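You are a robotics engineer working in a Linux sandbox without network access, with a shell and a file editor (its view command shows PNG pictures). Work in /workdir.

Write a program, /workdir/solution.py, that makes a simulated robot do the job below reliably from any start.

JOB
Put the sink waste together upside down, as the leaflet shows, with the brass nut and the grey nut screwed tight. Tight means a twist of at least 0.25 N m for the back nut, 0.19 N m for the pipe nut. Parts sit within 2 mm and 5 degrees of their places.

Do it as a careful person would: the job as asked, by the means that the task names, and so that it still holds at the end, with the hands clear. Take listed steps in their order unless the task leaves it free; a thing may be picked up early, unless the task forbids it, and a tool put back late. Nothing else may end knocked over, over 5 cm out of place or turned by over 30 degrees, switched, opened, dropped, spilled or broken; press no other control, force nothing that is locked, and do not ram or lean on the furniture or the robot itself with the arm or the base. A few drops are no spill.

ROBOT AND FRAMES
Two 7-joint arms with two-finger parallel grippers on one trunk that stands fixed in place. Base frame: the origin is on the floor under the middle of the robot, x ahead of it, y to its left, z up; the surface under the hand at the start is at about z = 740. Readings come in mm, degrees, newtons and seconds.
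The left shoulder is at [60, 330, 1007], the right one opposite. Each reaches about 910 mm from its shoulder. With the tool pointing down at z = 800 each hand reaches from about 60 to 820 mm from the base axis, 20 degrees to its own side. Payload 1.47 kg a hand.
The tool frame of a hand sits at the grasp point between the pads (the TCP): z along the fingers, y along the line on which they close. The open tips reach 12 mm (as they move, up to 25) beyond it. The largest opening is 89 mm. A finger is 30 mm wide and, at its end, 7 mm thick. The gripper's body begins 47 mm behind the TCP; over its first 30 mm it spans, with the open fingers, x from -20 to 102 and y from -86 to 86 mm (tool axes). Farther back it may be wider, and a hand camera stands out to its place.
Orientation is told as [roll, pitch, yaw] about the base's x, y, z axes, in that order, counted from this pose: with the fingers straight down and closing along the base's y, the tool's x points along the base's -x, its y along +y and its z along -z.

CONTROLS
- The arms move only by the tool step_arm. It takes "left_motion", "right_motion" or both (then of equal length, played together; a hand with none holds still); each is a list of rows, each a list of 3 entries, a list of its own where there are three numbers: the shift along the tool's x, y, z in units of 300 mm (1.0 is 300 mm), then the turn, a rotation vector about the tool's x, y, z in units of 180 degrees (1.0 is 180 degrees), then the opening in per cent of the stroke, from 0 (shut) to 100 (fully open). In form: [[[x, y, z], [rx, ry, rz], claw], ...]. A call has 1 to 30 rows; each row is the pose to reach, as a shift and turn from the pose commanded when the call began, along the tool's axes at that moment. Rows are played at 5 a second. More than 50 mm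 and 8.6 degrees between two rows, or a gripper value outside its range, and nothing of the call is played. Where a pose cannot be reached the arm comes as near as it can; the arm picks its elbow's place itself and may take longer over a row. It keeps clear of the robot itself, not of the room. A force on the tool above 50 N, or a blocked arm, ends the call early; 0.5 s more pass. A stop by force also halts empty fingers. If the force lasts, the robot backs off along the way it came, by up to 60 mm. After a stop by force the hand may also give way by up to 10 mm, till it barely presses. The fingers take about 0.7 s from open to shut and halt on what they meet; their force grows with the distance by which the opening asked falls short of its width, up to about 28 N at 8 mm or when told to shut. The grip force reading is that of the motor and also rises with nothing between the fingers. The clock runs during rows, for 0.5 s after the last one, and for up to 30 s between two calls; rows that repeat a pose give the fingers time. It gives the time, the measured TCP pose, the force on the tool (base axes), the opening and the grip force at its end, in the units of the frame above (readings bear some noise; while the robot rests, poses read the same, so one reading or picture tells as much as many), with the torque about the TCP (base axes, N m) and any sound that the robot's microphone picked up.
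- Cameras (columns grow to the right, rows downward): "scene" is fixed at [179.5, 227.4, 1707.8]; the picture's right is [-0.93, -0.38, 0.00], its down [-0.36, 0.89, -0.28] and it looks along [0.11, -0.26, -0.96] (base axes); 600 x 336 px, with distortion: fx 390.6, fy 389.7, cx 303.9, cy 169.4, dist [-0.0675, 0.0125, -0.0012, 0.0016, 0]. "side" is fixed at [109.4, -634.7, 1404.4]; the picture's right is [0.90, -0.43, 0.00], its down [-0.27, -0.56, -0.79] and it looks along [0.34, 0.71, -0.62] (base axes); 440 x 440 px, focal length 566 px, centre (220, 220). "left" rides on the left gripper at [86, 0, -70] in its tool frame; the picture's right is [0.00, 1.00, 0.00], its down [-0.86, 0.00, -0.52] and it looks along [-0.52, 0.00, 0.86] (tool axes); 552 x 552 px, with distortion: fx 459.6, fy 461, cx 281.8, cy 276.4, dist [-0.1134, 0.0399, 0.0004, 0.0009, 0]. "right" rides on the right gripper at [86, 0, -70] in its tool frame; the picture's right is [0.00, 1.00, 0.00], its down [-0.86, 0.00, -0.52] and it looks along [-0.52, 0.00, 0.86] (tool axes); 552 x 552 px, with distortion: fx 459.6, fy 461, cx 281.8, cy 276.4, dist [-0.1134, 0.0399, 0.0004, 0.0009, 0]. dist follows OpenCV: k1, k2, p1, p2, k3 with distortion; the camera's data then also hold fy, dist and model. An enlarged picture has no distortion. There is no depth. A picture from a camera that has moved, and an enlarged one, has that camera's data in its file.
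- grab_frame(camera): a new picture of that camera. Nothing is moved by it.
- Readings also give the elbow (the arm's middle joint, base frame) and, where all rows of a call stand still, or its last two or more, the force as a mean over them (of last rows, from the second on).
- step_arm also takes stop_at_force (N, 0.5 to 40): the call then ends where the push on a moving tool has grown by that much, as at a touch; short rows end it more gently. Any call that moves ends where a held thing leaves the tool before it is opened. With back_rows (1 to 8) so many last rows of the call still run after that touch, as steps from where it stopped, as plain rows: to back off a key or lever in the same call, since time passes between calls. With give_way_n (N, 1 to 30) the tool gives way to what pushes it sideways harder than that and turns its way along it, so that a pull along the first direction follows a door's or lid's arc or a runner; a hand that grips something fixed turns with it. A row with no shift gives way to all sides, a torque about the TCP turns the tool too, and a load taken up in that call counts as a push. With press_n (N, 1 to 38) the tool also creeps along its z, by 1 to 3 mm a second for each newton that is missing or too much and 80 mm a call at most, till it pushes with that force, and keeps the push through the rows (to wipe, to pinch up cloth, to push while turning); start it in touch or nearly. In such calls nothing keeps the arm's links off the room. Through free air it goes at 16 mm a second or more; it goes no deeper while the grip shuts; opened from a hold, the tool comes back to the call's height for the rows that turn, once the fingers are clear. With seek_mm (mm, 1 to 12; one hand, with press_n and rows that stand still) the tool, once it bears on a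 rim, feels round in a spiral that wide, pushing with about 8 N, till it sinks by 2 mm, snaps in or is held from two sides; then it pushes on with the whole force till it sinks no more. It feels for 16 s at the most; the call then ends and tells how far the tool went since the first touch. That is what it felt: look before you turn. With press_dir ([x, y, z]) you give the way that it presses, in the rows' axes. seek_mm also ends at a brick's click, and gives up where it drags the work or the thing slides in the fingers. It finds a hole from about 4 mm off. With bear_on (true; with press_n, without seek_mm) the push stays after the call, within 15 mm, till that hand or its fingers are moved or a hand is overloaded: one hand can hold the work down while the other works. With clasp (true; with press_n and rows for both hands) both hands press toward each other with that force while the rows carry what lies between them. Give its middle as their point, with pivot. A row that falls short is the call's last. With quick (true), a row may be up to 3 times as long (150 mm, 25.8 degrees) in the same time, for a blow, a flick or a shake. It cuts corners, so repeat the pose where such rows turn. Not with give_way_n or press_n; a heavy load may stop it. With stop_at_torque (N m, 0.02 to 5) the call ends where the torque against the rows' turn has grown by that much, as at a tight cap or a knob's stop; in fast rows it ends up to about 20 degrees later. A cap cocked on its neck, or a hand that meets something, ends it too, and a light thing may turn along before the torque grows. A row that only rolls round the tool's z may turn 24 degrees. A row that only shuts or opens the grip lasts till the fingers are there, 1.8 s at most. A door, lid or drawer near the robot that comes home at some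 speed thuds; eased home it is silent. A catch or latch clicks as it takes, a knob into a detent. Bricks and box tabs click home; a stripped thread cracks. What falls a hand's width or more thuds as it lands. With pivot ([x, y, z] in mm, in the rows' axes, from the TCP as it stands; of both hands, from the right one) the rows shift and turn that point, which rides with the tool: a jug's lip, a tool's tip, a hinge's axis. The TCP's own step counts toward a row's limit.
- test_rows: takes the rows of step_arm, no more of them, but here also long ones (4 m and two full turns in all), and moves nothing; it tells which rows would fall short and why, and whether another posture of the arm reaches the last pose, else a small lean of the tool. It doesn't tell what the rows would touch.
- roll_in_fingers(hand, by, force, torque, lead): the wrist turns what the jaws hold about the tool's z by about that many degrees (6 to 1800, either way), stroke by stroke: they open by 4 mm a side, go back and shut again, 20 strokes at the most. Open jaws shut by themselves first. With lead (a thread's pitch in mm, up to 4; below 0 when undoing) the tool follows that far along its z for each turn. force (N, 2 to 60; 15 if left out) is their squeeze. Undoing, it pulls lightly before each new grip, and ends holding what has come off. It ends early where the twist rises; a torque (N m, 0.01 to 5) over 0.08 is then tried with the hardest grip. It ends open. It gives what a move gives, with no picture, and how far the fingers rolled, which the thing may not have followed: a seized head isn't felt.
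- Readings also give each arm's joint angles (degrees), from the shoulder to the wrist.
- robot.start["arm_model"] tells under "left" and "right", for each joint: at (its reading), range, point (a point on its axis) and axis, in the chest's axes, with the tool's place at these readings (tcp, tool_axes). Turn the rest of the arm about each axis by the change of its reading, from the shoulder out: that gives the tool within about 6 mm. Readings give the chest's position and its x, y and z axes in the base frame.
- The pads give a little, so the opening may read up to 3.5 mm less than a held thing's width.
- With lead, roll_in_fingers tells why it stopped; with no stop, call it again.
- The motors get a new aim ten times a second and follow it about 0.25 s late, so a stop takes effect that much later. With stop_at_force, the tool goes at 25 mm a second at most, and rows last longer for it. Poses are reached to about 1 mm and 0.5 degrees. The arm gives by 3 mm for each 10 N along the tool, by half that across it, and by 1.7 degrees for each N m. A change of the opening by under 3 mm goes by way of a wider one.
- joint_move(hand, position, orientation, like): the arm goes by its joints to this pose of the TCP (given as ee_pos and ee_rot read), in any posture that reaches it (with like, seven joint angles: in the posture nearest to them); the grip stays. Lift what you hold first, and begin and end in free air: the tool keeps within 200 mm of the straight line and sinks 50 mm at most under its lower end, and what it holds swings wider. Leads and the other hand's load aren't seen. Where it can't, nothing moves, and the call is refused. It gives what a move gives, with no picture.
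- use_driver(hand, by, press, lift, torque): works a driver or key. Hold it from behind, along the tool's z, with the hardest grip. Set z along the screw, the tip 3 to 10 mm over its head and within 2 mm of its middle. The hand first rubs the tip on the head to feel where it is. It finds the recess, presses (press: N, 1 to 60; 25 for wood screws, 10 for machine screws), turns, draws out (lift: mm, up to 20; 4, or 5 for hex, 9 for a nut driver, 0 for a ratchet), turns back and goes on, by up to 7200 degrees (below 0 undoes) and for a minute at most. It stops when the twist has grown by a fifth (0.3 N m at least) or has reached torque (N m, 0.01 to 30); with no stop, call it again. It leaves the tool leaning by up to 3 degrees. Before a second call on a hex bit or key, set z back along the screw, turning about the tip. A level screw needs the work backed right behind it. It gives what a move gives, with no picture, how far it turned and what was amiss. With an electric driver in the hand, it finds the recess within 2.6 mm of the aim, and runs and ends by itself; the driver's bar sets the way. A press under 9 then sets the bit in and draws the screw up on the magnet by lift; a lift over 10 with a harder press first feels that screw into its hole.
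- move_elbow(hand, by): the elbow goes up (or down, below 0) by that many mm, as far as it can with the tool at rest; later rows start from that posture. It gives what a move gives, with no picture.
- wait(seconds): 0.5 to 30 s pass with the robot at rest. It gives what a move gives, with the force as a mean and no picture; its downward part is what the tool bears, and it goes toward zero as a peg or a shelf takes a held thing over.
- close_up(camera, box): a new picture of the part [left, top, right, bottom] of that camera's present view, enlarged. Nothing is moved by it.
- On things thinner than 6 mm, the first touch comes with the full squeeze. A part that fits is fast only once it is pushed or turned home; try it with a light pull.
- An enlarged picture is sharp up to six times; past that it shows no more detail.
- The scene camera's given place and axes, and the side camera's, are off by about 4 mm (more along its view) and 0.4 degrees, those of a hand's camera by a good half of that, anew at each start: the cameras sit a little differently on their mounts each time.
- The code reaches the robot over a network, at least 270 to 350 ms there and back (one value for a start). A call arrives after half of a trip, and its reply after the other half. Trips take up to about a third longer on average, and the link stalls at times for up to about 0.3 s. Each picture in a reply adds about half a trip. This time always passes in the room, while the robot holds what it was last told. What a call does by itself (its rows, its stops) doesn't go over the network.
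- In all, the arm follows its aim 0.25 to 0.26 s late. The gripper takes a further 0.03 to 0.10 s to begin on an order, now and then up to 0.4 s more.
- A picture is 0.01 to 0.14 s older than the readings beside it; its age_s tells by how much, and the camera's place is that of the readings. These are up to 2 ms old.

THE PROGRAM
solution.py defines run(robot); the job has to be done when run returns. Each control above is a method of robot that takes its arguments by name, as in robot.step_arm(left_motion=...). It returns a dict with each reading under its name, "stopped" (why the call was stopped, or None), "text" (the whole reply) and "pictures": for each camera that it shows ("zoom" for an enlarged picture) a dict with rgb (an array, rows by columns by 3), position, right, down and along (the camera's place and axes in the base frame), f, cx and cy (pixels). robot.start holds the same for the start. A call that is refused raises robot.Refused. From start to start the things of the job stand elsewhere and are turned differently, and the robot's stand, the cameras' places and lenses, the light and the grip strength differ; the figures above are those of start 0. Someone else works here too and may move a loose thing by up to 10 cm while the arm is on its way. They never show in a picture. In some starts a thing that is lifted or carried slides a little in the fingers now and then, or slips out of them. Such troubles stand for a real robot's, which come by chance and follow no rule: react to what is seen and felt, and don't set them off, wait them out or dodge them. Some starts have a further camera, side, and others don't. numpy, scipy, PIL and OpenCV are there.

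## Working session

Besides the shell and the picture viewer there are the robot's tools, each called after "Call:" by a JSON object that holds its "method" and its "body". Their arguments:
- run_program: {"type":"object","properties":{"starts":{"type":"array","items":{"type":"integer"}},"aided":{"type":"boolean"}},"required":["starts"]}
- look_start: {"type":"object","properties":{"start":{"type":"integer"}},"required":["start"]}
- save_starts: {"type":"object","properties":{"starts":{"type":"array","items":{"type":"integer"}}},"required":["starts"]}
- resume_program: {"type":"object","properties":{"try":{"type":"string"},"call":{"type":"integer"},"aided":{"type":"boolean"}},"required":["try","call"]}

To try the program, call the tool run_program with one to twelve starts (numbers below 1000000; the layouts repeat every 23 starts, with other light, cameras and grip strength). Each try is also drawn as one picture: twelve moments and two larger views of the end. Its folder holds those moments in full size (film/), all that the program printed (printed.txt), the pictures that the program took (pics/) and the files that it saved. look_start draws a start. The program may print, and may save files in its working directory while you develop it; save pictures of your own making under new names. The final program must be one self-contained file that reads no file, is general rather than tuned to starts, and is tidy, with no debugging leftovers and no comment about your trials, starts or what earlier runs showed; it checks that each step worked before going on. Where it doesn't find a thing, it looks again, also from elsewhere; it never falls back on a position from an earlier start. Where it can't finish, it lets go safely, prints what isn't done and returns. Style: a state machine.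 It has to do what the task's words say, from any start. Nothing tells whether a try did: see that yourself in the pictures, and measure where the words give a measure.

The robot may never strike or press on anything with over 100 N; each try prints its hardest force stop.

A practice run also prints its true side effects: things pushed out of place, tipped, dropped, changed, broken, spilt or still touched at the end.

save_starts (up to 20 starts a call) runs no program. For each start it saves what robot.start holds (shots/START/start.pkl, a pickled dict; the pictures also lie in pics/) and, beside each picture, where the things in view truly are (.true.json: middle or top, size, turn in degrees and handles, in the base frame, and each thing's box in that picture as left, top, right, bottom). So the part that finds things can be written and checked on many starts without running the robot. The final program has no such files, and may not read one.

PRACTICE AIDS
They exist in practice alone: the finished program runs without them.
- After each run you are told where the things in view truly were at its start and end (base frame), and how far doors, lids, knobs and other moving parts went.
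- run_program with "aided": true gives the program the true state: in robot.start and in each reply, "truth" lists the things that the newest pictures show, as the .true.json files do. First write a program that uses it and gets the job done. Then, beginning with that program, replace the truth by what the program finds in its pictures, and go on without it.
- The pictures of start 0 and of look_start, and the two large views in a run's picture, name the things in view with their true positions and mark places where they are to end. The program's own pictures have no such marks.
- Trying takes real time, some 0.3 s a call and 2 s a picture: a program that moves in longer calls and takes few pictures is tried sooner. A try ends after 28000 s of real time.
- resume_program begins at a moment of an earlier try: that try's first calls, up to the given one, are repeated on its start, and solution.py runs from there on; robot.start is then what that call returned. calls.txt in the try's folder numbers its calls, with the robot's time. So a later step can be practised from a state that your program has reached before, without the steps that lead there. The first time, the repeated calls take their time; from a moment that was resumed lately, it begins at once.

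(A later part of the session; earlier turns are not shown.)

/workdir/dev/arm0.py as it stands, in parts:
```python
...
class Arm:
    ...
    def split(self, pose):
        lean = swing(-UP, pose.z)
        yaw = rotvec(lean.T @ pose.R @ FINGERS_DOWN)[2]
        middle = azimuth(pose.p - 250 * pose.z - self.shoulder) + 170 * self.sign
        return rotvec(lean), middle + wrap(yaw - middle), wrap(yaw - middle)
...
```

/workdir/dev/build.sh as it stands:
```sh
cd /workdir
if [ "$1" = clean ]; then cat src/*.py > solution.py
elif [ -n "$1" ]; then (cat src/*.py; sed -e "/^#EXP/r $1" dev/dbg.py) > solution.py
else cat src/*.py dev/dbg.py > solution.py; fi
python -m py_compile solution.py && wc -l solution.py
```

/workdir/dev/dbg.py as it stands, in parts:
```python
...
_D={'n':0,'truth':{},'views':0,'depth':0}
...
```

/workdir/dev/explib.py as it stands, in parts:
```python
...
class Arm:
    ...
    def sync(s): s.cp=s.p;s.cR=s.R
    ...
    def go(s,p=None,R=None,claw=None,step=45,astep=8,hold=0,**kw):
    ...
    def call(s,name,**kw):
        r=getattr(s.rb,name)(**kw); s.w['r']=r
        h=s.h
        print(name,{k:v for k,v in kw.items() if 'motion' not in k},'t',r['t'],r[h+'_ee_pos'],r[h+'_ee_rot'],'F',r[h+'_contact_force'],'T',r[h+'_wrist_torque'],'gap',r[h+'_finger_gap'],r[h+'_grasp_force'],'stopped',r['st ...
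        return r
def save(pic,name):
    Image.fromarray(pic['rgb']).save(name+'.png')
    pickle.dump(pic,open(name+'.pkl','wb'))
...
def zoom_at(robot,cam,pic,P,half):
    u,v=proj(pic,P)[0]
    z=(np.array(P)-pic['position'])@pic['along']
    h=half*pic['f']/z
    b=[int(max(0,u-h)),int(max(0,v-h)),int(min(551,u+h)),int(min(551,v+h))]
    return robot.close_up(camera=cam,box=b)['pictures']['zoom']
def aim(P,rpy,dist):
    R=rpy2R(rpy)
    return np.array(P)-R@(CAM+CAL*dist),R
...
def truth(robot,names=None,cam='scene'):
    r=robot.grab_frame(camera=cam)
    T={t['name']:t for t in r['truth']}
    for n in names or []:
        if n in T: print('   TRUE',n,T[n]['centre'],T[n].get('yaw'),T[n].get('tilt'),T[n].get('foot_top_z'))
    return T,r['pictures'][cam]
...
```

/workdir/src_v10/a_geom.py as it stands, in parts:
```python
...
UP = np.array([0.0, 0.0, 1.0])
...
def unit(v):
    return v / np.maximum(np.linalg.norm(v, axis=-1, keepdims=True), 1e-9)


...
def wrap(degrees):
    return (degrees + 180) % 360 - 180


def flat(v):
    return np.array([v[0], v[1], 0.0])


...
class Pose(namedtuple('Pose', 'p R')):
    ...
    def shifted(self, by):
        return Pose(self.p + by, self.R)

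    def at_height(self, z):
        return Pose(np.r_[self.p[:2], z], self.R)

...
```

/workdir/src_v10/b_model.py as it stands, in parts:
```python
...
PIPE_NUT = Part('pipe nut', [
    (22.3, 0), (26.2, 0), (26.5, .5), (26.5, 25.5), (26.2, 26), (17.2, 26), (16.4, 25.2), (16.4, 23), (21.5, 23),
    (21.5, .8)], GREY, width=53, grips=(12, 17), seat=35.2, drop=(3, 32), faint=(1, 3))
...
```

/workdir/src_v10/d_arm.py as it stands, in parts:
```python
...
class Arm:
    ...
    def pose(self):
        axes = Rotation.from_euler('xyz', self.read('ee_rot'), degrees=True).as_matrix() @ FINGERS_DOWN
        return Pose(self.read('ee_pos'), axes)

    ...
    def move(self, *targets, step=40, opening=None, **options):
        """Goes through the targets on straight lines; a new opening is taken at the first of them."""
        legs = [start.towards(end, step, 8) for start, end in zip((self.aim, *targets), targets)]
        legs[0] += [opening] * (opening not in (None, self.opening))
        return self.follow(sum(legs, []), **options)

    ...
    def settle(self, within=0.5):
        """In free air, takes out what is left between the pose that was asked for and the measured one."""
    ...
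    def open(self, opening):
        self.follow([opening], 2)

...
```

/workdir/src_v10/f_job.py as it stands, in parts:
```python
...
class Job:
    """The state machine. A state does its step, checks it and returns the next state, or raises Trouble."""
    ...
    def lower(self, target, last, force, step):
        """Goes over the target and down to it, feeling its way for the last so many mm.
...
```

```bash
cd /workdir && cat > dev/s6.py <<'EOF'
import re,glob,sys
import numpy as np
pat=re.compile(r'\s+(\w) step_(\d+) t([\d.]+) (\[.*?\]) (\[.*?\]) F (\[.*?\]) T (\[.*?\]) g (\S+) (\S+) q \[.*?\] (STOP\d+)?')
for f in sorted(sum((glob.glob(f'runs/{a}*/printed.txt') for a in sys.argv[2:]),[])):
    prev=None; nut=None
    for l in open(f):
        m=re.match(r'\s+SEE v\d+ (tail pipe|sink waste) \S+ \[(.*?)\]',l)
        if m: nut=np.array(m[2].split(),float)
        m=pat.match(l)
        if not m: continue
        cur=[np.array(eval(m[i])) for i in (4,5,6,7)]
        if 'torque='+sys.argv[1] in l:
            print(f[5:17].ljust(12),m[1],'off',(prev[0]-nut)[:2].round(0),'z',prev[0][2],'yaw %4.0f'%prev[1][2],'F0',prev[2].round(0),'T0',prev[3],'| %4.1f'%(prev[1][2]-cur[1][2]),m[10] or '','F',cur[2].round(0),'Tz',cur[3][2],'g',m[8],m[9])
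        prev=cur
EOF
python dev/s6.py 0.38 033 035 036 037 038 039 040 | cut -c1-190
```

```text
033_start100 r off [-5.  0.] z 837.1 yaw  170 F0 [ 5. -1. 33.] T0 [ 0.02 -0.15  0.15] | 28.8  F [ 4. -3. 35.] Tz 0.45 g 38.0 4.0
033_start101 l off [-0.  6.] z 836.9 yaw   90 F0 [ 1. -2. 35.] T0 [-0.27  0.07  0.02] | 14.8 STOP7 F [ 1. -0.  3.] Tz -0.01 g 37.1 0.1
033_start102 l off [-1.  6.] z 836.9 yaw  100 F0 [ 2. -3. 36.] T0 [-0.3   0.02  0.07] | 12.8 STOP7 F [-0.  0.  1.] Tz -0.04 g 36.8 0.0
033_start103 r off [ 4. -2.] z 836.9 yaw  -20 F0 [-0.  1. 36.] T0 [ 0.13  0.22 -0.09] | 12.6 STOP7 F [-0. -2.  2.] Tz 0.02 g 36.7 0.3
033_start104 l off [-2. -6.] z 836.7 yaw -110 F0 [ 3. -2. 34.] T0 [ 0.14 -0.2  -0.03] | 12.2 STOP6 F [-0. -0.  2.] Tz 0.05 g 37.0 0.4
033_start105 r off [ 5. -3.] z 836.7 yaw  -20 F0 [-0.  2. 35.] T0 [ 0.12  0.21 -0.11] | 11.1 STOP6 F [-0. -1.  3.] Tz 0.02 g 36.8 1.2
033_start106 l off [-1. -6.] z 836.7 yaw -100 F0 [ 3. -1. 35.] T0 [ 0.13 -0.15 -0.05] | 12.0 STOP7 F [-2. -0.  7.] Tz -0.04 g 31.6 10.4
033_start107 l off [-2. -6.] z 837.0 yaw -110 F0 [ 1. -1. 37.] T0 [ 0.13 -0.21 -0.02] | 12.1 STOP7 F [-1. -0.  2.] Tz 0.03 g 37.2 0.2
033_start97/ r off [ 5. -2.] z 836.9 yaw  -20 F0 [-0.  3. 37.] T0 [ 0.23  0.16 -0.09] | 15.1 STOP8 F [ 1. -1.  3.] Tz 0.02 g 36.7 0.5
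033_start98/ r off [-6. -1.] z 837.1 yaw -170 F0 [ 4.  0. 37.] T0 [-0.01 -0.29  0.03] | -348.8 STOP6 F [-1. -0.  0.] Tz -0.01 g 36.9 0.7
033_start99/ l off [-2. -6.] z 836.7 yaw -100 F0 [ 2. -2. 35.] T0 [ 0.18 -0.21 -0.08] | 13.3 STOP7 F [-1. -1.  2.] Tz 0.08 g 37.0 0.4
035_start127 l off [0. 7.] z 836.9 yaw   90 F0 [-1. -1. 34.] T0 [-0.27  0.03  0.06] | 15.1 STOP7 F [-0.  0.  1.] Tz -0.01 g 36.1 0.0
035_start130 l off [-0.  6.] z 836.8 yaw   90 F0 [-0. -4. 35.] T0 [-0.3   0.1   0.09] | 11.9 STOP7 F [ 0. -0.  2.] Tz -0.03 g 36.6 0.3
035_start137 l off [-1.  5.] z 837.0 yaw  100 F0 [ 1. -4. 33.] T0 [-0.31 -0.06  0.05] | 10.4 STOP6 F [1. 0. 0.] Tz 0.0 g 37.3 0.1
036_start140 r off [-5.  1.] z 837.0 yaw  180 F0 [ 4. -1. 36.] T0 [-0.11 -0.33  0.08] | 14.9 STOP7 F [-1. -1.  2.] Tz 0.0 g 36.7 0.1
036_start141 r off [-5.  1.] z 837.2 yaw  160 F0 [ 7. -1. 34.] T0 [-0.23 -0.36  0.19] | 28.9  F [ 4. -2. 38.] Tz 0.43 g 38.2 4.4
036_start142 l off [0. 7.] z 837.4 yaw   90 F0 [ 1. -4. 35.] T0 [0.03 0.1  0.  ] | 14.6 STOP8 F [0. 2. 2.] Tz -0.02 g 36.8 0.6
036_start143 r off [ 5. -1.] z 838.9 yaw  -10 F0 [ 2.  2. 33.] T0 [-0.19 -0.37  0.07] | 29.9  F [ 5.  2. 30.] Tz 0.17 g 37.8 1.4
036_start144 r off [-6.  0.] z 836.9 yaw -170 F0 [ 5.  4. 35.] T0 [ 0.16 -0.33  0.07] | -342.8 STOP8 F [ 0. -0.  2.] Tz -0.01 g 37.1 0.1
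036_start145 l off [-0.  5.] z 836.8 yaw  100 F0 [ 0. -4. 34.] T0 [-0.33  0.01  0.05] | 14.5 STOP8 F [1. 0. 0.] Tz 0.0 g 37.0 1.0
036_start146 r off [-6.  0.] z 837.3 yaw  170 F0 [ 6. -1. 34.] T0 [ 0.03 -0.13  0.1 ] | 18.9 STOP8 F [-1.  0.  2.] Tz -0.04 g 36.6 0.0
036_start147 l off [-2. -6.] z 836.8 yaw -110 F0 [ 6. -3. 35.] T0 [ 0.1  -0.28 -0.22] | 12.6 STOP7 F [-1. -1.  2.] Tz 0.02 g 36.5 0.0
036_start148 l off [-2.  6.] z 837.1 yaw  100 F0 [-1. -2. 37.] T0 [0.17 0.15 0.09] |  7.0 STOP5 F [0. 1. 2.] Tz -0.03 g 37.0 0.0
036_start149 l off [-1. -5.] z 836.7 yaw -100 F0 [ 3. -1. 36.] T0 [ 0.18 -0.21  0.01] | 13.5 STOP7 F [-0.  0.  2.] Tz -0.01 g 36.0 1.0
036_start151 l off [1. 7.] z 836.9 yaw   90 F0 [-1. -2. 35.] T0 [-0.22  0.19 -0.04] | 15.4 STOP8 F [-0.  3.  3.] Tz -0.01 g 36.8 0.1
037_start152 r off [-7.  0.] z 837.3 yaw  180 F0 [ 3. -0. 36.] T0 [0.05 0.07 0.03] | 21.0 STOP9 F [-0. -0.  3.] Tz -0.02 g 35.7 0.0
037_start153 l off [1. 7.] z 837.6 yaw   90 F0 [ 1. -3. 36.] T0 [ 0.57  0.15 -0.01] | 18.6 STOP9 F [ 2.  0. -0.] Tz -0.05 g 42.9 0.0
037_start154 r off [-7.  0.] z 837.9 yaw  180 F0 [ 2. -1. 36.] T0 [0.   0.49 0.03] | 12.3 STOP6 F [-0.  0.  1.] Tz 0.04 g 36.8 0.0
037_start155 r off [ 5. -2.] z 837.0 yaw  -10 F0 [ 4.  4. 34.] T0 [ 0.13  0.1  -0.05] | 13.5 STOP7 F [ 0. -0.  0.] Tz -0.01 g 43.5 0.0
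037_start156 r off [-10.   2.] z 836.8 yaw  170 F0 [ 6.  0. 34.] T0 [ 0.03 -0.38  0.1 ] | 28.3 STOP11 F [-0.  1.  0.] Tz -0.02 g 37.0 0.1
037_start157 l off [-2.  9.] z 837.2 yaw  100 F0 [ 0. -5. 36.] T0 [-0.11  0.19  0.03] | 13.8 STOP7 F [ 0. -0. -0.] Tz -0.02 g 37.1 0.0
037_start158 r off [ 4. -5.] z 838.0 yaw  -40 F0 [ 5.  1. 34.] T0 [-0.3  -0.08  0.05] | 25.2 STOP11 F [ 1. -0.  1.] Tz 0.0 g 36.8 0.1
037_start159 l off [-1.  5.] z 837.1 yaw  100 F0 [ 3. -5. 36.] T0 [-0.37 -0.04  0.1 ] | 17.7 STOP8 F [ 1. -0.  1.] Tz -0.05 g 43.7 0.1
037_start160 r off [-6. -0.] z 837.1 yaw  180 F0 [ 6.  1. 35.] T0 [-0.09 -0.04  0.11] | 13.4 STOP6 F [0. 1. 0.] Tz -0.03 g 37.0 0.2
037_start161 r off [ 5. -2.] z 836.4 yaw  -20 F0 [ 1.  1. 36.] T0 [ 0.28  0.06 -0.06] | 13.7 STOP8 F [ 1. -1.  4.] Tz 0.02 g 36.1 0.6
037_start162 r off [ 3. -5.] z 836.9 yaw  -40 F0 [ 5.  3. 33.] T0 [ 0.28 -0.05 -0.1 ] | 28.4  F [ 3.  7. 34.] Tz 0.34 g 38.3 3.7
037_start163 r off [ 4. -3.] z 836.7 yaw  -20 F0 [ 0.  2. 35.] T0 [ 0.29  0.11 -0.19] | 12.8 STOP7 F [ 0. -1.  3.] Tz 0.0 g 36.9 0.6
038_start164 r off [-6.  2.] z 836.9 yaw  160 F0 [ 1. -1. 36.] T0 [-0.1  -0.2   0.02] | 14.3 STOP7 F [-0.  0.  2.] Tz -0.03 g 37.4 0.3
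038_start165 l off [0. 6.] z 836.8 yaw   90 F0 [-2. -3. 34.] T0 [-0.29  0.11  0.06] | 18.0 STOP9 F [-2.  2.  5.] Tz -0.05 g 31.7 9.2
038_start166 r off [ 6. -2.] z 836.9 yaw  -20 F0 [ 1. -1. 34.] T0 [0.01 0.14 0.06] | 25.1 STOP11 F [ 1. -1.  3.] Tz 0.06 g 36.7 0.1
038_start167 r off [ 5. -2.] z 836.8 yaw  -10 F0 [ 2.  2. 35.] T0 [ 0.15  0.12 -0.06] |  8.8 STOP5 F [ 1. -1.  2.] Tz 0.0 g 37.2 0.3
038_start168 l off [-1.  5.] z 836.8 yaw  100 F0 [-1. -3. 35.] T0 [-0.31  0.08 -0.13] | 12.5 STOP7 F [ 0. -1.  1.] Tz -0.02 g 36.7 0.3
038_start169 r off [-5.  0.] z 836.9 yaw  170 F0 [ 7. -0. 34.] T0 [-0.09 -0.39 -0.03] | 10.5 STOP6 F [-0. -0.  1.] Tz -0.01 g 36.9 0.0
038_start170 l off [0. 5.] z 836.7 yaw   89 F0 [-1. -4. 36.] T0 [-0.34  0.24  0.05] | 15.4 STOP7 F [-0.  1.  2.] Tz 0.02 g 36.7 0.1
038_start171 l off [-1.  5.] z 837.1 yaw  100 F0 [ 2. -6. 36.] T0 [-0.36 -0.11  0.15] | 16.7 STOP7 F [1. 1. 2.] Tz 0.03 g 35.4 0.4
038_start172 r off [ 5. -3.] z 836.9 yaw  -20 F0 [ 3.  1. 34.] T0 [0.27 0.04 0.01] | 18.8 STOP9 F [-1. -1.  4.] Tz 0.04 g 36.0 0.3
038_start173 l off [0. 7.] z 836.8 yaw   90 F0 [-3. -1. 36.] T0 [-0.24  0.24  0.03] | 10.9 STOP6 F [-1.  2.  2.] Tz 0.03 g 36.4 0.1
038_start174 r off [ 5. -2.] z 837.0 yaw  -20 F0 [-0.  1. 36.] T0 [ 0.19  0.21 -0.02] | 12.3 STOP7 F [ 1. -0.  1.] Tz 0.0 g 37.0 0.6
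038_start175 r off [ 5. -2.] z 837.1 yaw  -20 F0 [ 1.  1. 34.] T0 [ 0.14 -0.12 -0.06] | 12.9 STOP6 F [ 0. -1.  2.] Tz 0.03 g 36.8 0.4
039_start160 l off [-1.  6.] z 836.8 yaw  100 F0 [-1. -3. 37.] T0 [-0.34  0.09  0.1 ] | 10.7 STOP5 F [-0.  2.  4.] Tz 0.04 g 36.8 0.1
039_start163 r off [ 5. -3.] z 836.9 yaw  -20 F0 [-0.  3. 34.] T0 [ 0.15  0.17 -0.08] | 12.1 STOP6 F [-0. -1.  3.] Tz 0.03 g 36.8 0.2
039_start164 r off [-7.  1.] z 837.4 yaw  160 F0 [ 1.  1. 34.] T0 [0.04 0.29 0.04] | 21.4 STOP9 F [-1. -0.  2.] Tz 0.02 g 36.8 0.3
039_start167 r off [ 5. -1.] z 837.1 yaw  -10 F0 [ 2.  2. 37.] T0 [ 0.18  0.08 -0.06] | 10.1 STOP6 F [ 1. -0.  3.] Tz 0.05 g 37.2 0.0
039_start168 l off [-0. -5.] z 837.0 yaw  -90 F0 [ 3.  1. 36.] T0 [ 0.26 -0.16 -0.08] | 13.5 STOP7 F [-1. -1.  2.] Tz 0.03 g 36.3 0.9
039_start171 l off [-2.  6.] z 835.6 yaw  100 F0 [ 1. -5. 35.] T0 [-0.28 -0.19 -0.16] | 15.5 STOP7 F [ 1. -0.  1.] Tz 0.0 g 33.7 0.7
040_start176 l off [0. 6.] z 836.6 yaw   90 F0 [-1. -4. 36.] T0 [-0.29  0.24 -0.04] | 10.6 STOP6 F [-1.  1.  2.] Tz 0.0 g 36.8 0.1
040_start177 r off [-6.  0.] z 836.9 yaw  180 F0 [ 6.  1. 35.] T0 [ 0.08 -0.36 -0.09] | 11.1 STOP5 F [-1.  0.  1.] Tz 0.0 g 37.1 0.5
040_start178 r off [ 5. -2.] z 836.9 yaw  -10 F0 [ 2.  2. 35.] T0 [0.17 0.13 0.  ] | 14.8 STOP8 F [ 0. -0.  1.] Tz -0.01 g 36.6 0.1
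040_start179 r off [ 3. -4.] z 837.2 yaw  -40 F0 [ 3.  2. 36.] T0 [ 0.06 -0.05  0.  ] | 15.1 STOP8 F [1. 0. 0.] Tz 0.03 g 46.2 0.1
040_start180 l off [-1. -6.] z 837.2 yaw  -90 F0 [ 4.  0. 34.] T0 [-0.03  0.02 -0.06] | 24.2 STOP11 F [-0. -0.  3.] Tz -0.02 g 37.4 0.0
040_start181 r off [-8.  1.] z 837.2 yaw  170 F0 [ 4.  1. 35.] T0 [0.01 0.13 0.  ] | 12.0 STOP7 F [-0.  1.  0.] Tz 0.0 g 36.4 0.1
040_start182 l off [-3.  8.] z 836.6 yaw  100 F0 [-0. -2. 35.] T0 [-0.24 -0.02 -0.05] | 11.1 STOP6 F [-0.  1.  2.] Tz -0.03 g 36.0 0.1
040_start183 r off [-6.  0.] z 836.9 yaw  180 F0 [ 5.  0. 35.] T0 [-0.07 -0.32  0.11] | 18.8 STOP8 F [-1. -0.  2.] Tz 0.05 g 36.4 0.1
040_start184 r off [ 5. -3.] z 837.0 yaw  -20 F0 [ 0.  1. 34.] T0 [ 0.25  0.09 -0.05] | 10.1 STOP6 F [-1. -1.  2.] Tz 0.02 g 36.6 1.0
040_start186 r off [-7.  1.] z 837.3 yaw  179 F0 [ 1. -2. 37.] T0 [-0.16  0.28  0.  ] | 13.8 STOP7 F [-1.  0.  2.] Tz 0.07 g 36.7 0.2
040_start190 r off [-6. -1.] z 836.9 yaw -170 F0 [ 5.  1. 37.] T0 [ 0.04 -0.32  0.09] | -345.9 STOP7 F [-0. -0.  0.] Tz -0.06 g 36.0 0.0
040_start191 l off [-1.  6.] z 836.8 yaw  100 F0 [-0. -4. 35.] T0 [-0.38  0.08  0.1 ] | 15.6 STOP7 F [-1.  1.  4.] Tz 0.0 g 36.8 0.2
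```

```bash
cd /workdir && (cat dev/explib.py; cat <<'EOF'
def run(robot):
    w={'r':robot.start}; a=Arm(robot,'right',w)
    print(list(robot.start.keys()))
    N=['pipe nut','sink waste','tail pipe','back nut']
    for k in range(4): a.call('wait',seconds=0.5)
    for cam in ('right','side','scene','left'):
        try: T,pic=truth(robot,N,cam)
        except Exception as e: print(cam,e); continue
        save(pic,'full_'+cam)
    # bring the left camera beside the stack
    l=Arm(robot,'left',w)
    P=np.array([374,6,860.])
    for rpy in ([0,55,80],[0,50,90],[0,45,70]):
        p,R=aim(P,rpy,260)
        try:
            l.call('joint_move',hand='left',position=list(p+[0,0,60]),orientation=rpy); l.sync(); l.go(p,R,hold=2); break
        except robot.Refused as e: print(e)
    T,pic=truth(robot,N,'left'); save(pic,'beside')
    save(zoom_at(robot,'left',pic,P,70),'beside_zoom')
    a.call('wait',seconds=0.5)
EOF
) > solution.py
```

```text
(no output)
```

Call:
{"method": "resume_program", "body": {"try": "036_start143", "call": 320, "aided": true}}

```text
start 143: the program ran to its end; ended at 830 s after 13 calls; force stops 1, the hardest at 60 N; side effects: none; picture: runs/041_start143/film.png
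truly, at the start (base frame, mm): rubber washer middle [430.0, 175.0, 758.0], turned -90.0 degrees; fibre washer middle [335.0, 175.0, 758.0], turned -90.0 degrees; collar seal middle [296.0, 6.0, 755.0], turned -117.0 degrees; tail pipe middle [229.0, -109.0, 787.0], turned -88.0 degrees; trap nut middle [416.0, -185.0, 758.0], turned 88.0 degrees; cone seal middle [269.0, -198.0, 752.0], turned 151.0 degrees; back nut middle [380.0, 85.0, 755.0], turned 16.0 degrees; pipe nut middle [484.0, -97.0, 760.0], turned 145.0 degrees; teal cloth middle [383.0, 334.0, 758.0]; orange towel middle [624.0, 346.0, 760.0]; sink waste middle [380.0, -10.0, 771.0], turned -90.0 degrees; leaflet middle [643.0, -41.0, 873.0], turned -88.0 degrees; parts board middle [380.0, -10.0, 748.0], turned -90.0 degrees; linen tray middle [480.0, -390.0, 763.0], turned -90.0 degrees
truly, at the end (base frame, mm): rubber washer middle [296.0, 4.0, 780.0], turned 161.0 degrees; fibre washer middle [378.0, 80.0, 761.0], turned -81.0 degrees; collar seal middle [258.0, -11.0, 749.0], turned -134.0 degrees; tail pipe middle [229.0, -109.0, 787.0], turned -88.0 degrees; trap nut middle [457.0, -206.0, 758.0], turned 91.0 degrees; cone seal middle [275.0, -201.0, 747.0], turned 144.0 degrees; back nut middle [407.0, 67.0, 755.0], turned 18.0 degrees; pipe nut middle [548.0, -120.0, 766.0], turned -175.0 degrees; parts board middle [409.0, -30.0, 748.0], turned -87.0 degrees; sink waste middle [301.0, -7.0, 770.0], turned 141.0 degrees; leaflet middle [736.0, -42.0, 873.0], turned -71.0 degrees; teal cloth middle [383.0, 334.0, 758.0]; linen tray middle [480.0, -390.0, 763.0], turned -90.0 degrees; orange towel middle [624.0, 346.0, 760.0]
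t position', 'chest axes', 'stops so far', 'truth', 'pictures', 'arm_model']
wait {'seconds': 0.5} t 815.9 [432.3, -89.2, 918.3] [16.2, 61.0, 40.4] F [-0.1, -0.1, 0.3] T [-0.02, 0.0, -0.01] gap 37.2 0.0 stopped None []
wait {'seconds': 0.5} t 817.2 [432.3, -89.2, 918.3] [16.2, 61.0, 40.4] F [0.0, 0.1, 0.2] T [0.0, -0.02, 0.05] gap 37.2 0.1 stopped None []
wait {'seconds': 0.5} t 818.6 [432.3, -89.2, 918.3] [16.2, 61.0, 40.4] F [1.1, 0.1, 0.3] T [-0.05, -0.03, -0.04] gap 37.2 0.0 stopped None []
wait {'seconds': 0.5} t 820.0 [432.3, -89.2, 918.3] [16.2, 61.0, 40.4] F [-0.1, -0.2, 0.7] T [0.03, 0.02, -0.02] gap 37.2 0.2 stopped None []
   TRUE pipe nut [548.0, -120.0, 766.0] -175.0 90 [735.0, 798.0]
   TRUE sink waste [301.0, -7.0, 770.0] 141.0 12 [737.0, 803.0]
   TRUE tail pipe [229.0, -109.0, 787.0] -88.0 0 [740.0, 835.0]
   TRUE back nut [407.0, 67.0, 755.0] 18.0 0 [748.0, 763.0]
   TRUE pipe nut [548.0, -120.0, 766.0] -175.0 90 [735.0, 798.0]
   TRUE sink waste [301.0, -7.0, 770.0] 141.0 12 [737.0, 803.0]
   TRUE tail pipe [229.0, -109.0, 787.0] -88.0 0 [740.0, 835.0]
   TRUE back nut [407.0, 67.0, 755.0] 18.0 0 [748.0, 763.0]
   TRUE pipe nut [548.0, -120.0, 766.0] -175.0 90 [735.0, 798.0]
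   TRUE sink waste [301.0, -7.0, 770.0] 141.0 12 [737.0, 803.0]
   TRUE tail pipe [229.0, -109.0, 787.0] -88.0 0 [740.0, 835.0]
   TRUE back nut [407.0, 67.0, 755.0] 18.0 0 [748.0, 763.0]
   TRUE pipe nut [548.0, -120.0, 766.0] -175.0 90 [735.0, 798.0]
   TRUE sink waste [301.0, -7.0, 770.0] 141.0 12 [737.0, 803.0]
   TRUE tail pipe [229.0, -109.0, 787.0] -88.0 0 [740.0, 835.0]
   TRUE back nut [407.0, 67.0, 755.0] 18.0 0 [748.0, 763.0]
joint_move {'hand': 'left', 'position': [np.float64(390.81524827340985), np.float64(101.36401182534726), np.float64(1047.2320127722523)], 'orientation': [0, 55, 80]} t 825.5 [390.7, 100.9, 1047.0] [0.1, 54.8, 80.1] F [-1.5, -0.2, 0.7] T [0.0, 0.01, -0.03] gap 88.9 0.0 stopped None []
step_arm {} t 827.3 [391.9, 100.5, 988.8] [0.0, 55.0, 80.0] F [0.7, -0.6, 0.7] T [0.0, 0.01, -0.03] gap 88.9 0.1 stopped None []
     err [ 1.1 -0.9  1.6] [0. 0. 0.]
   TRUE pipe nut [548.0, -120.0, 766.0] -175.0 90 [735.0, 798.0]
   TRUE sink waste [301.0, -7.0, 770.0] 141.0 12 [737.0, 803.0]
   TRUE tail pipe [229.0, -109.0, 787.0] -88.0 0 [740.0, 835.0]
   TRUE back nut [407.0, 67.0, 755.0] 18.0 0 [748.0, 763.0]
wait {'seconds': 0.5} t 830.2 [432.3, -89.3, 918.3] [16.2, 61.0, 40.4] F [1.0, -0.4, 0.4] T [0.03, -0.02, -0.01] gap 37.2 0.0 stopped None []
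```

```bash
cd /workdir && cat > dev/exp_tread.py <<'EOF'
from PIL import Image as _Image
def _rel(job,tag):
    job.link.robot.grab_frame(camera=job.arm.side); T=dict(_D['truth'])
    if 'sink waste' not in T or job.part.name not in T:
        job.link.robot.grab_frame(camera='scene'); T={**_D['truth'],**T}
    n=T.get(job.part.name); w=T.get('sink waste'); p=T.get('tail pipe'); b=T.get('back nut')
    print('    REL',tag,job.part.name,n and (n['yaw'],n['centre'],n.get('tilt')),'waste',w and w['yaw'],'back',b and b['yaw'],'pipe',p and (p['yaw'],p['centre'],p.get('tilt')),'rel',n and w and wrap(n['yaw']-w['yaw']),'foot',job.room.foot,flush=True)
def _snap(job,tag):
    for cam in ('side','scene'):
        pic=job.link.robot.start['pictures'].get(cam)
        if pic is None: continue
        P=job.room.foot+UP*105-np.array(pic['position']); z=P@pic['along']
        u,v=pic['f']*(P@pic['right'])/z+pic['cx'],pic['f']*(P@pic['down'])/z+pic['cy']; h=75*pic['f']/z
        _Image.fromarray(job.link.robot.close_up(camera=cam,box=[int(u-h),int(v-h),int(u+h),int(v+h)])['pictures']['zoom']['rgb']).save(f'x_{cam}_{tag}.png')
_tread=Job.tread
def _tr(self):
    _rel(self,'before tread'); _tread(self); _rel(self,'trodden')
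    if _D.get('probed'): return
    _D['probed']=True
    arm,base=self.arm,self.tool; fwd,side=unit(flat(base.z)),base.R[:,1]
    _snap(self,'base')
    for f,s in ((-6,0),(-3,0),(0,0),(2,0),(4,0),(6,0),(8,0),(0,1.5),(0,-1.5)):
        t=base.shifted(fwd*f+side*s)
        arm.move(arm.pose.at_height(base.p[2]+11),t.shifted(UP*11),step=10); arm.settle(1)
        self.lower(t.shifted(-UP*5),15,force=5,step=2)
        d=arm.pose.p-self.room.foot
        print(f'PROBE f{f} s{s} dz {arm.pose.p[2]-base.p[2]:.1f} z {arm.pose.p[2]} fwd {d@fwd:.1f} side {d@side:.1f}')
        if f in (4,8): _snap(self,f'f{f}')
    arm.move(arm.pose.at_height(base.p[2]+11),base.shifted(UP*11),step=10); arm.settle(1)
    self.lower(base.shifted(-UP*5),15,force=5,step=2); _rel(self,'probed')
Job.tread=_tr
_twist=Job.twist
def _tw(self,angle,factor):
    if factor>1.4: _rel(self,'start')
    r=_twist(self,angle,factor); _rel(self,f'factor {factor} reached {r}'); return r
Job.twist=_tw
_reach=Job.reach_nut
def _re(self):
    r=_reach(self); _rel(self,'taken'); return r
Job.reach_nut=_re
_cn=Job.check_nut
def _c(self):
    r=_cn(self); return None if PIPE_NUT in self.tight else r
Job.check_nut=_c
EOF
sh dev/build.sh dev/exp_tread.py; for s in 143 153 154 158 180 186 164; do ls runs/0[34][0-9]_start$s/pics/ 2>/dev/null | grep -c side; done
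```

```text
1996 solution.py
2
2
2
2
2
2
4
```

Call:
{"method": "run_program", "body": {"starts": [143,153,158,0], "aided": true}}

```text
start 143: the program ran to its end; ended at 714 s after 311 calls; force stops 0; side effects: none; picture: runs/042_start143/film.png
truly, at the start (base frame, mm): rubber washer middle [430.0, 175.0, 758.0], turned -90.0 degrees; fibre washer middle [335.0, 175.0, 758.0], turned -90.0 degrees; collar seal middle [296.0, 6.0, 755.0], turned -117.0 degrees; tail pipe middle [229.0, -109.0, 787.0], turned -88.0 degrees; trap nut middle [416.0, -185.0, 758.0], turned 88.0 degrees; cone seal middle [269.0, -198.0, 752.0], turned 151.0 degrees; back nut middle [380.0, 85.0, 755.0], turned 16.0 degrees; pipe nut middle [484.0, -97.0, 760.0], turned 145.0 degrees; teal cloth middle [383.0, 334.0, 758.0]; orange towel middle [624.0, 346.0, 760.0]; sink waste middle [380.0, -10.0, 771.0], turned -90.0 degrees; leaflet middle [643.0, -41.0, 873.0], turned -88.0 degrees; parts board middle [380.0, -10.0, 748.0], turned -90.0 degrees; linen tray middle [480.0, -390.0, 763.0], turned -90.0 degrees
truly, at the end (base frame, mm): rubber washer middle [385.0, -7.0, 753.0], turned -171.0 degrees; fibre washer middle [384.0, -6.0, 758.0], turned -111.0 degrees; collar seal middle [385.0, -6.0, 794.0], turned -147.0 degrees; tail pipe middle [385.0, -6.0, 843.0], turned -74.0 degrees; trap nut middle [416.0, -185.0, 758.0], turned 88.0 degrees; cone seal middle [269.0, -198.0, 752.0], turned 152.0 degrees; back nut middle [385.0, -6.0, 767.0], turned -25.0 degrees; pipe nut middle [385.0, -6.0, 796.0], turned 131.0 degrees; sink waste middle [385.0, -6.0, 771.0], turned -126.0 degrees; parts board middle [380.0, -10.0, 748.0], turned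 -90.0 degrees; leaflet middle [643.0, -41.0, 873.0], turned -88.0 degrees; teal cloth middle [383.0, 334.0, 758.0]; linen tray middle [480.0, -390.0, 763.0], turned -90.0 degrees
                                                                                                                                                                                                                                                                                                                                                                                                                                                                                                                                                                                                                                                                                                                                                                                                                                                                                                                                                                                                                                                                                                                                                                                                                                                                                                                                                                                                                                                                                                                                                                                                                                                                                                                                                                                                                                                                                                                                                                                                                                                                                                                                                                                                                                                                                                            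                                                                                                                                                                                                                                                           
END t 713.4 stack 7 tight 2

start 153: the program ran to its end; ended at 746 s after 332 calls; force stops 1, the hardest at 50 N; side effects: none; picture: runs/042_start153/film.png
truly, at the start (base frame, mm): rubber washer middle [430.0, 175.0, 758.0], turned -90.0 degrees; fibre washer middle [335.0, 175.0, 758.0], turned -90.0 degrees; collar seal middle [230.0, 217.0, 747.0], turned -97.0 degrees; tail pipe middle [478.0, -79.0, 795.0], turned 74.0 degrees; trap nut middle [459.0, -166.0, 758.0], turned -169.0 degrees; cone seal middle [268.0, -73.0, 752.0], turned 1.0 degrees; back nut middle [264.0, 53.0, 753.0], turned -174.0 degrees; pipe nut middle [237.0, -232.0, 753.0], turned -8.0 degrees; leaflet middle [636.0, -30.0, 873.0], turned -90.0 degrees; sink waste middle [380.0, -10.0, 771.0], turned -90.0 degrees; parts board middle [380.0, -10.0, 748.0], turned -90.0 degrees; teal cloth middle [383.0, 334.0, 758.0]; linen tray middle [480.0, -390.0, 763.0], turned -90.0 degrees; orange towel middle [624.0, 346.0, 760.0]
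truly, at the end (base frame, mm): rubber washer middle [379.0, 0.0, 753.0], turned -158.0 degrees; fibre washer middle [379.0, 0.0, 758.0], turned -143.0 degrees; collar seal middle [379.0, -1.0, 794.0], turned -122.0 degrees; tail pipe middle [378.0, -1.0, 843.0], turned 76.0 degrees; trap nut middle [459.0, -165.0, 758.0], turned -169.0 degrees; cone seal middle [267.0, -73.0, 752.0], turned 2.0 degrees; back nut middle [379.0, -1.0, 767.0], turned 98.0 degrees; pipe nut middle [379.0, -1.0, 796.0], turned -35.0 degrees; sink waste middle [379.0, -1.0, 771.0], turned -143.0 degrees; parts board middle [380.0, -9.0, 748.0], turned -90.0 degrees; leaflet middle [636.0, -30.0, 873.0], turned -90.0 degrees; divider middle [390.0, -550.0, 774.0], turned 0.0 degrees; divider middle [390.0, -595.0, 774.0], turned 0.0 degrees; divider middle [390.0, -640.0, 774.0], turned 0.0 degrees; slotted block middle [390.0, -595.0, 749.0], turned 0.0 degrees; linen tray middle [480.0, -390.0, 763.0], turned -90.0 degrees
                                                                                                                                                                                                                                                                                                                                                                                                                                                                                                                                                                                                                                                                                                                                                                                                                                                                                                                                                                                                                                                                                                                                                                                                                                                                                                                                                                                                                                  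                                                                                                                                                                                                                                                                                                                                                                                                                                                                                                                                                                                                                                                                                                                                                                                                                                                                                                                                                                                                                                                                                                                                     
END t 745.2 stack 7 tight 2

start 158: the program ran to its end; ended at 684 s after 300 calls; force stops 0; side effects: none; picture: runs/042_start158/film.png
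truly, at the start (base frame, mm): rubber washer middle [580.0, 125.0, 758.0], turned -90.0 degrees; fibre washer middle [485.0, 125.0, 758.0], turned -90.0 degrees; collar seal middle [447.0, -120.0, 755.0], turned -140.0 degrees; tail pipe middle [607.0, -228.0, 795.0], turned -126.0 degrees; trap nut middle [638.0, -41.0, 756.0], turned -5.0 degrees; cone seal middle [388.0, -186.0, 747.0], turned 176.0 degrees; back nut middle [575.0, 37.0, 755.0], turned -90.0 degrees; pipe nut middle [433.0, -30.0, 761.0], turned -153.0 degrees; sink waste middle [530.0, -60.0, 771.0], turned -90.0 degrees; parts board middle [530.0, -60.0, 748.0], turned -90.0 degrees; teal cloth middle [533.0, 284.0, 758.0]; linen tray middle [630.0, -440.0, 763.0], turned -90.0 degrees
truly, at the end (base frame, mm): rubber washer middle [531.0, -59.0, 753.0], turned 127.0 degrees; fibre washer middle [531.0, -58.0, 758.0], turned 171.0 degrees; collar seal middle [530.0, -58.0, 794.0], turned 155.0 degrees; tail pipe middle [530.0, -58.0, 843.0], turned 171.0 degrees; trap nut middle [638.0, -41.0, 756.0], turned -5.0 degrees; cone seal middle [388.0, -186.0, 747.0], turned 176.0 degrees; back nut middle [530.0, -58.0, 767.0], turned 135.0 degrees; pipe nut middle [530.0, -58.0, 796.0], turned 116.0 degrees; sink waste middle [530.0, -58.0, 771.0], turned 157.0 degrees; parts board middle [530.0, -60.0, 748.0], turned -90.0 degrees; leaflet middle [828.0, -67.0, 873.0], turned -93.0 degrees; teal cloth middle [533.0, 284.0, 758.0]; linen tray middle [630.0, -440.0, 763.0], turned -90.0 degrees
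                                                                                                                                                                                                                                                                                                                                                                                                                                                                                                                                                                                                                                                                                                                                                                                                                                                                                                                                                                                                                                                                                                                                                                                                                                                                                                                                                                                                                                                                                                                                                                                                                                                                                                                                                                                                                                                                                                                                                                                                                                                                                                                                                                                                                                                                                                                                                                                                                                                                                                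                                                                       
END t 683.0 stack 7 tight 2

start 0: the program ran to its end; ended at 662 s after 284 calls; force stops 0; side effects: none; picture: runs/042_start0/film.png
truly, at the start (base frame, mm): rubber washer middle [430.0, 175.0, 758.0], turned -90.0 degrees; fibre washer middle [335.0, 175.0, 758.0], turned -90.0 degrees; collar seal middle [236.0, 165.0, 747.0], turned 45.0 degrees; tail pipe middle [373.0, -180.0, 795.0], turned 45.0 degrees; trap nut middle [247.0, -183.0, 750.0], turned -47.0 degrees; cone seal middle [321.0, 93.0, 755.0], turned 125.0 degrees; back nut middle [425.0, 87.0, 755.0], turned -90.0 degrees; pipe nut middle [479.0, -26.0, 761.0], turned 149.0 degrees; teal cloth middle [383.0, 334.0, 758.0]; sink waste middle [380.0, -10.0, 771.0], turned -90.0 degrees; parts board middle [380.0, -10.0, 748.0], turned -90.0 degrees; leaflet middle [667.0, -12.0, 873.0], turned -91.0 degrees; orange towel middle [624.0, 346.0, 760.0]; linen tray middle [480.0, -390.0, 763.0], turned -90.0 degrees
truly, at the end (base frame, mm): rubber washer middle [379.0, -12.0, 753.0], turned -108.0 degrees; fibre washer middle [380.0, -12.0, 758.0], turned -109.0 degrees; collar seal middle [380.0, -11.0, 794.0], turned 19.0 degrees; tail pipe middle [380.0, -11.0, 843.0], turned 64.0 degrees; trap nut middle [247.0, -183.0, 750.0], turned -47.0 degrees; cone seal middle [321.0, 93.0, 755.0], turned 125.0 degrees; back nut middle [379.0, -11.0, 767.0], turned -127.0 degrees; pipe nut middle [379.0, -11.0, 796.0], turned 152.0 degrees; sink waste middle [379.0, -11.0, 771.0], turned -108.0 degrees; parts board middle [380.0, -10.0, 748.0], turned -90.0 degrees; leaflet middle [667.0,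 -12.0, 873.0], turned -91.0 degrees; teal cloth middle [383.0, 334.0, 758.0]; linen tray middle [480.0, -390.0, 763.0], turned -90.0 degrees
                                                                                                                                                                                                                                                                                                                                                                                                                                                                                                                                                                                                                                                                                                                                                                                                                                                                                                                                                                                                                                                                                                                                                                                                                                                                                                                                                                                                                                                                                                                                                                                                                                                                                                                                                                                                                                                                                                                                                                                                                                                                                                                                                                                                                                                                                                                                                  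                                                                                                                                                                                                                     
END t 661.4 stack 7 tight 2
```

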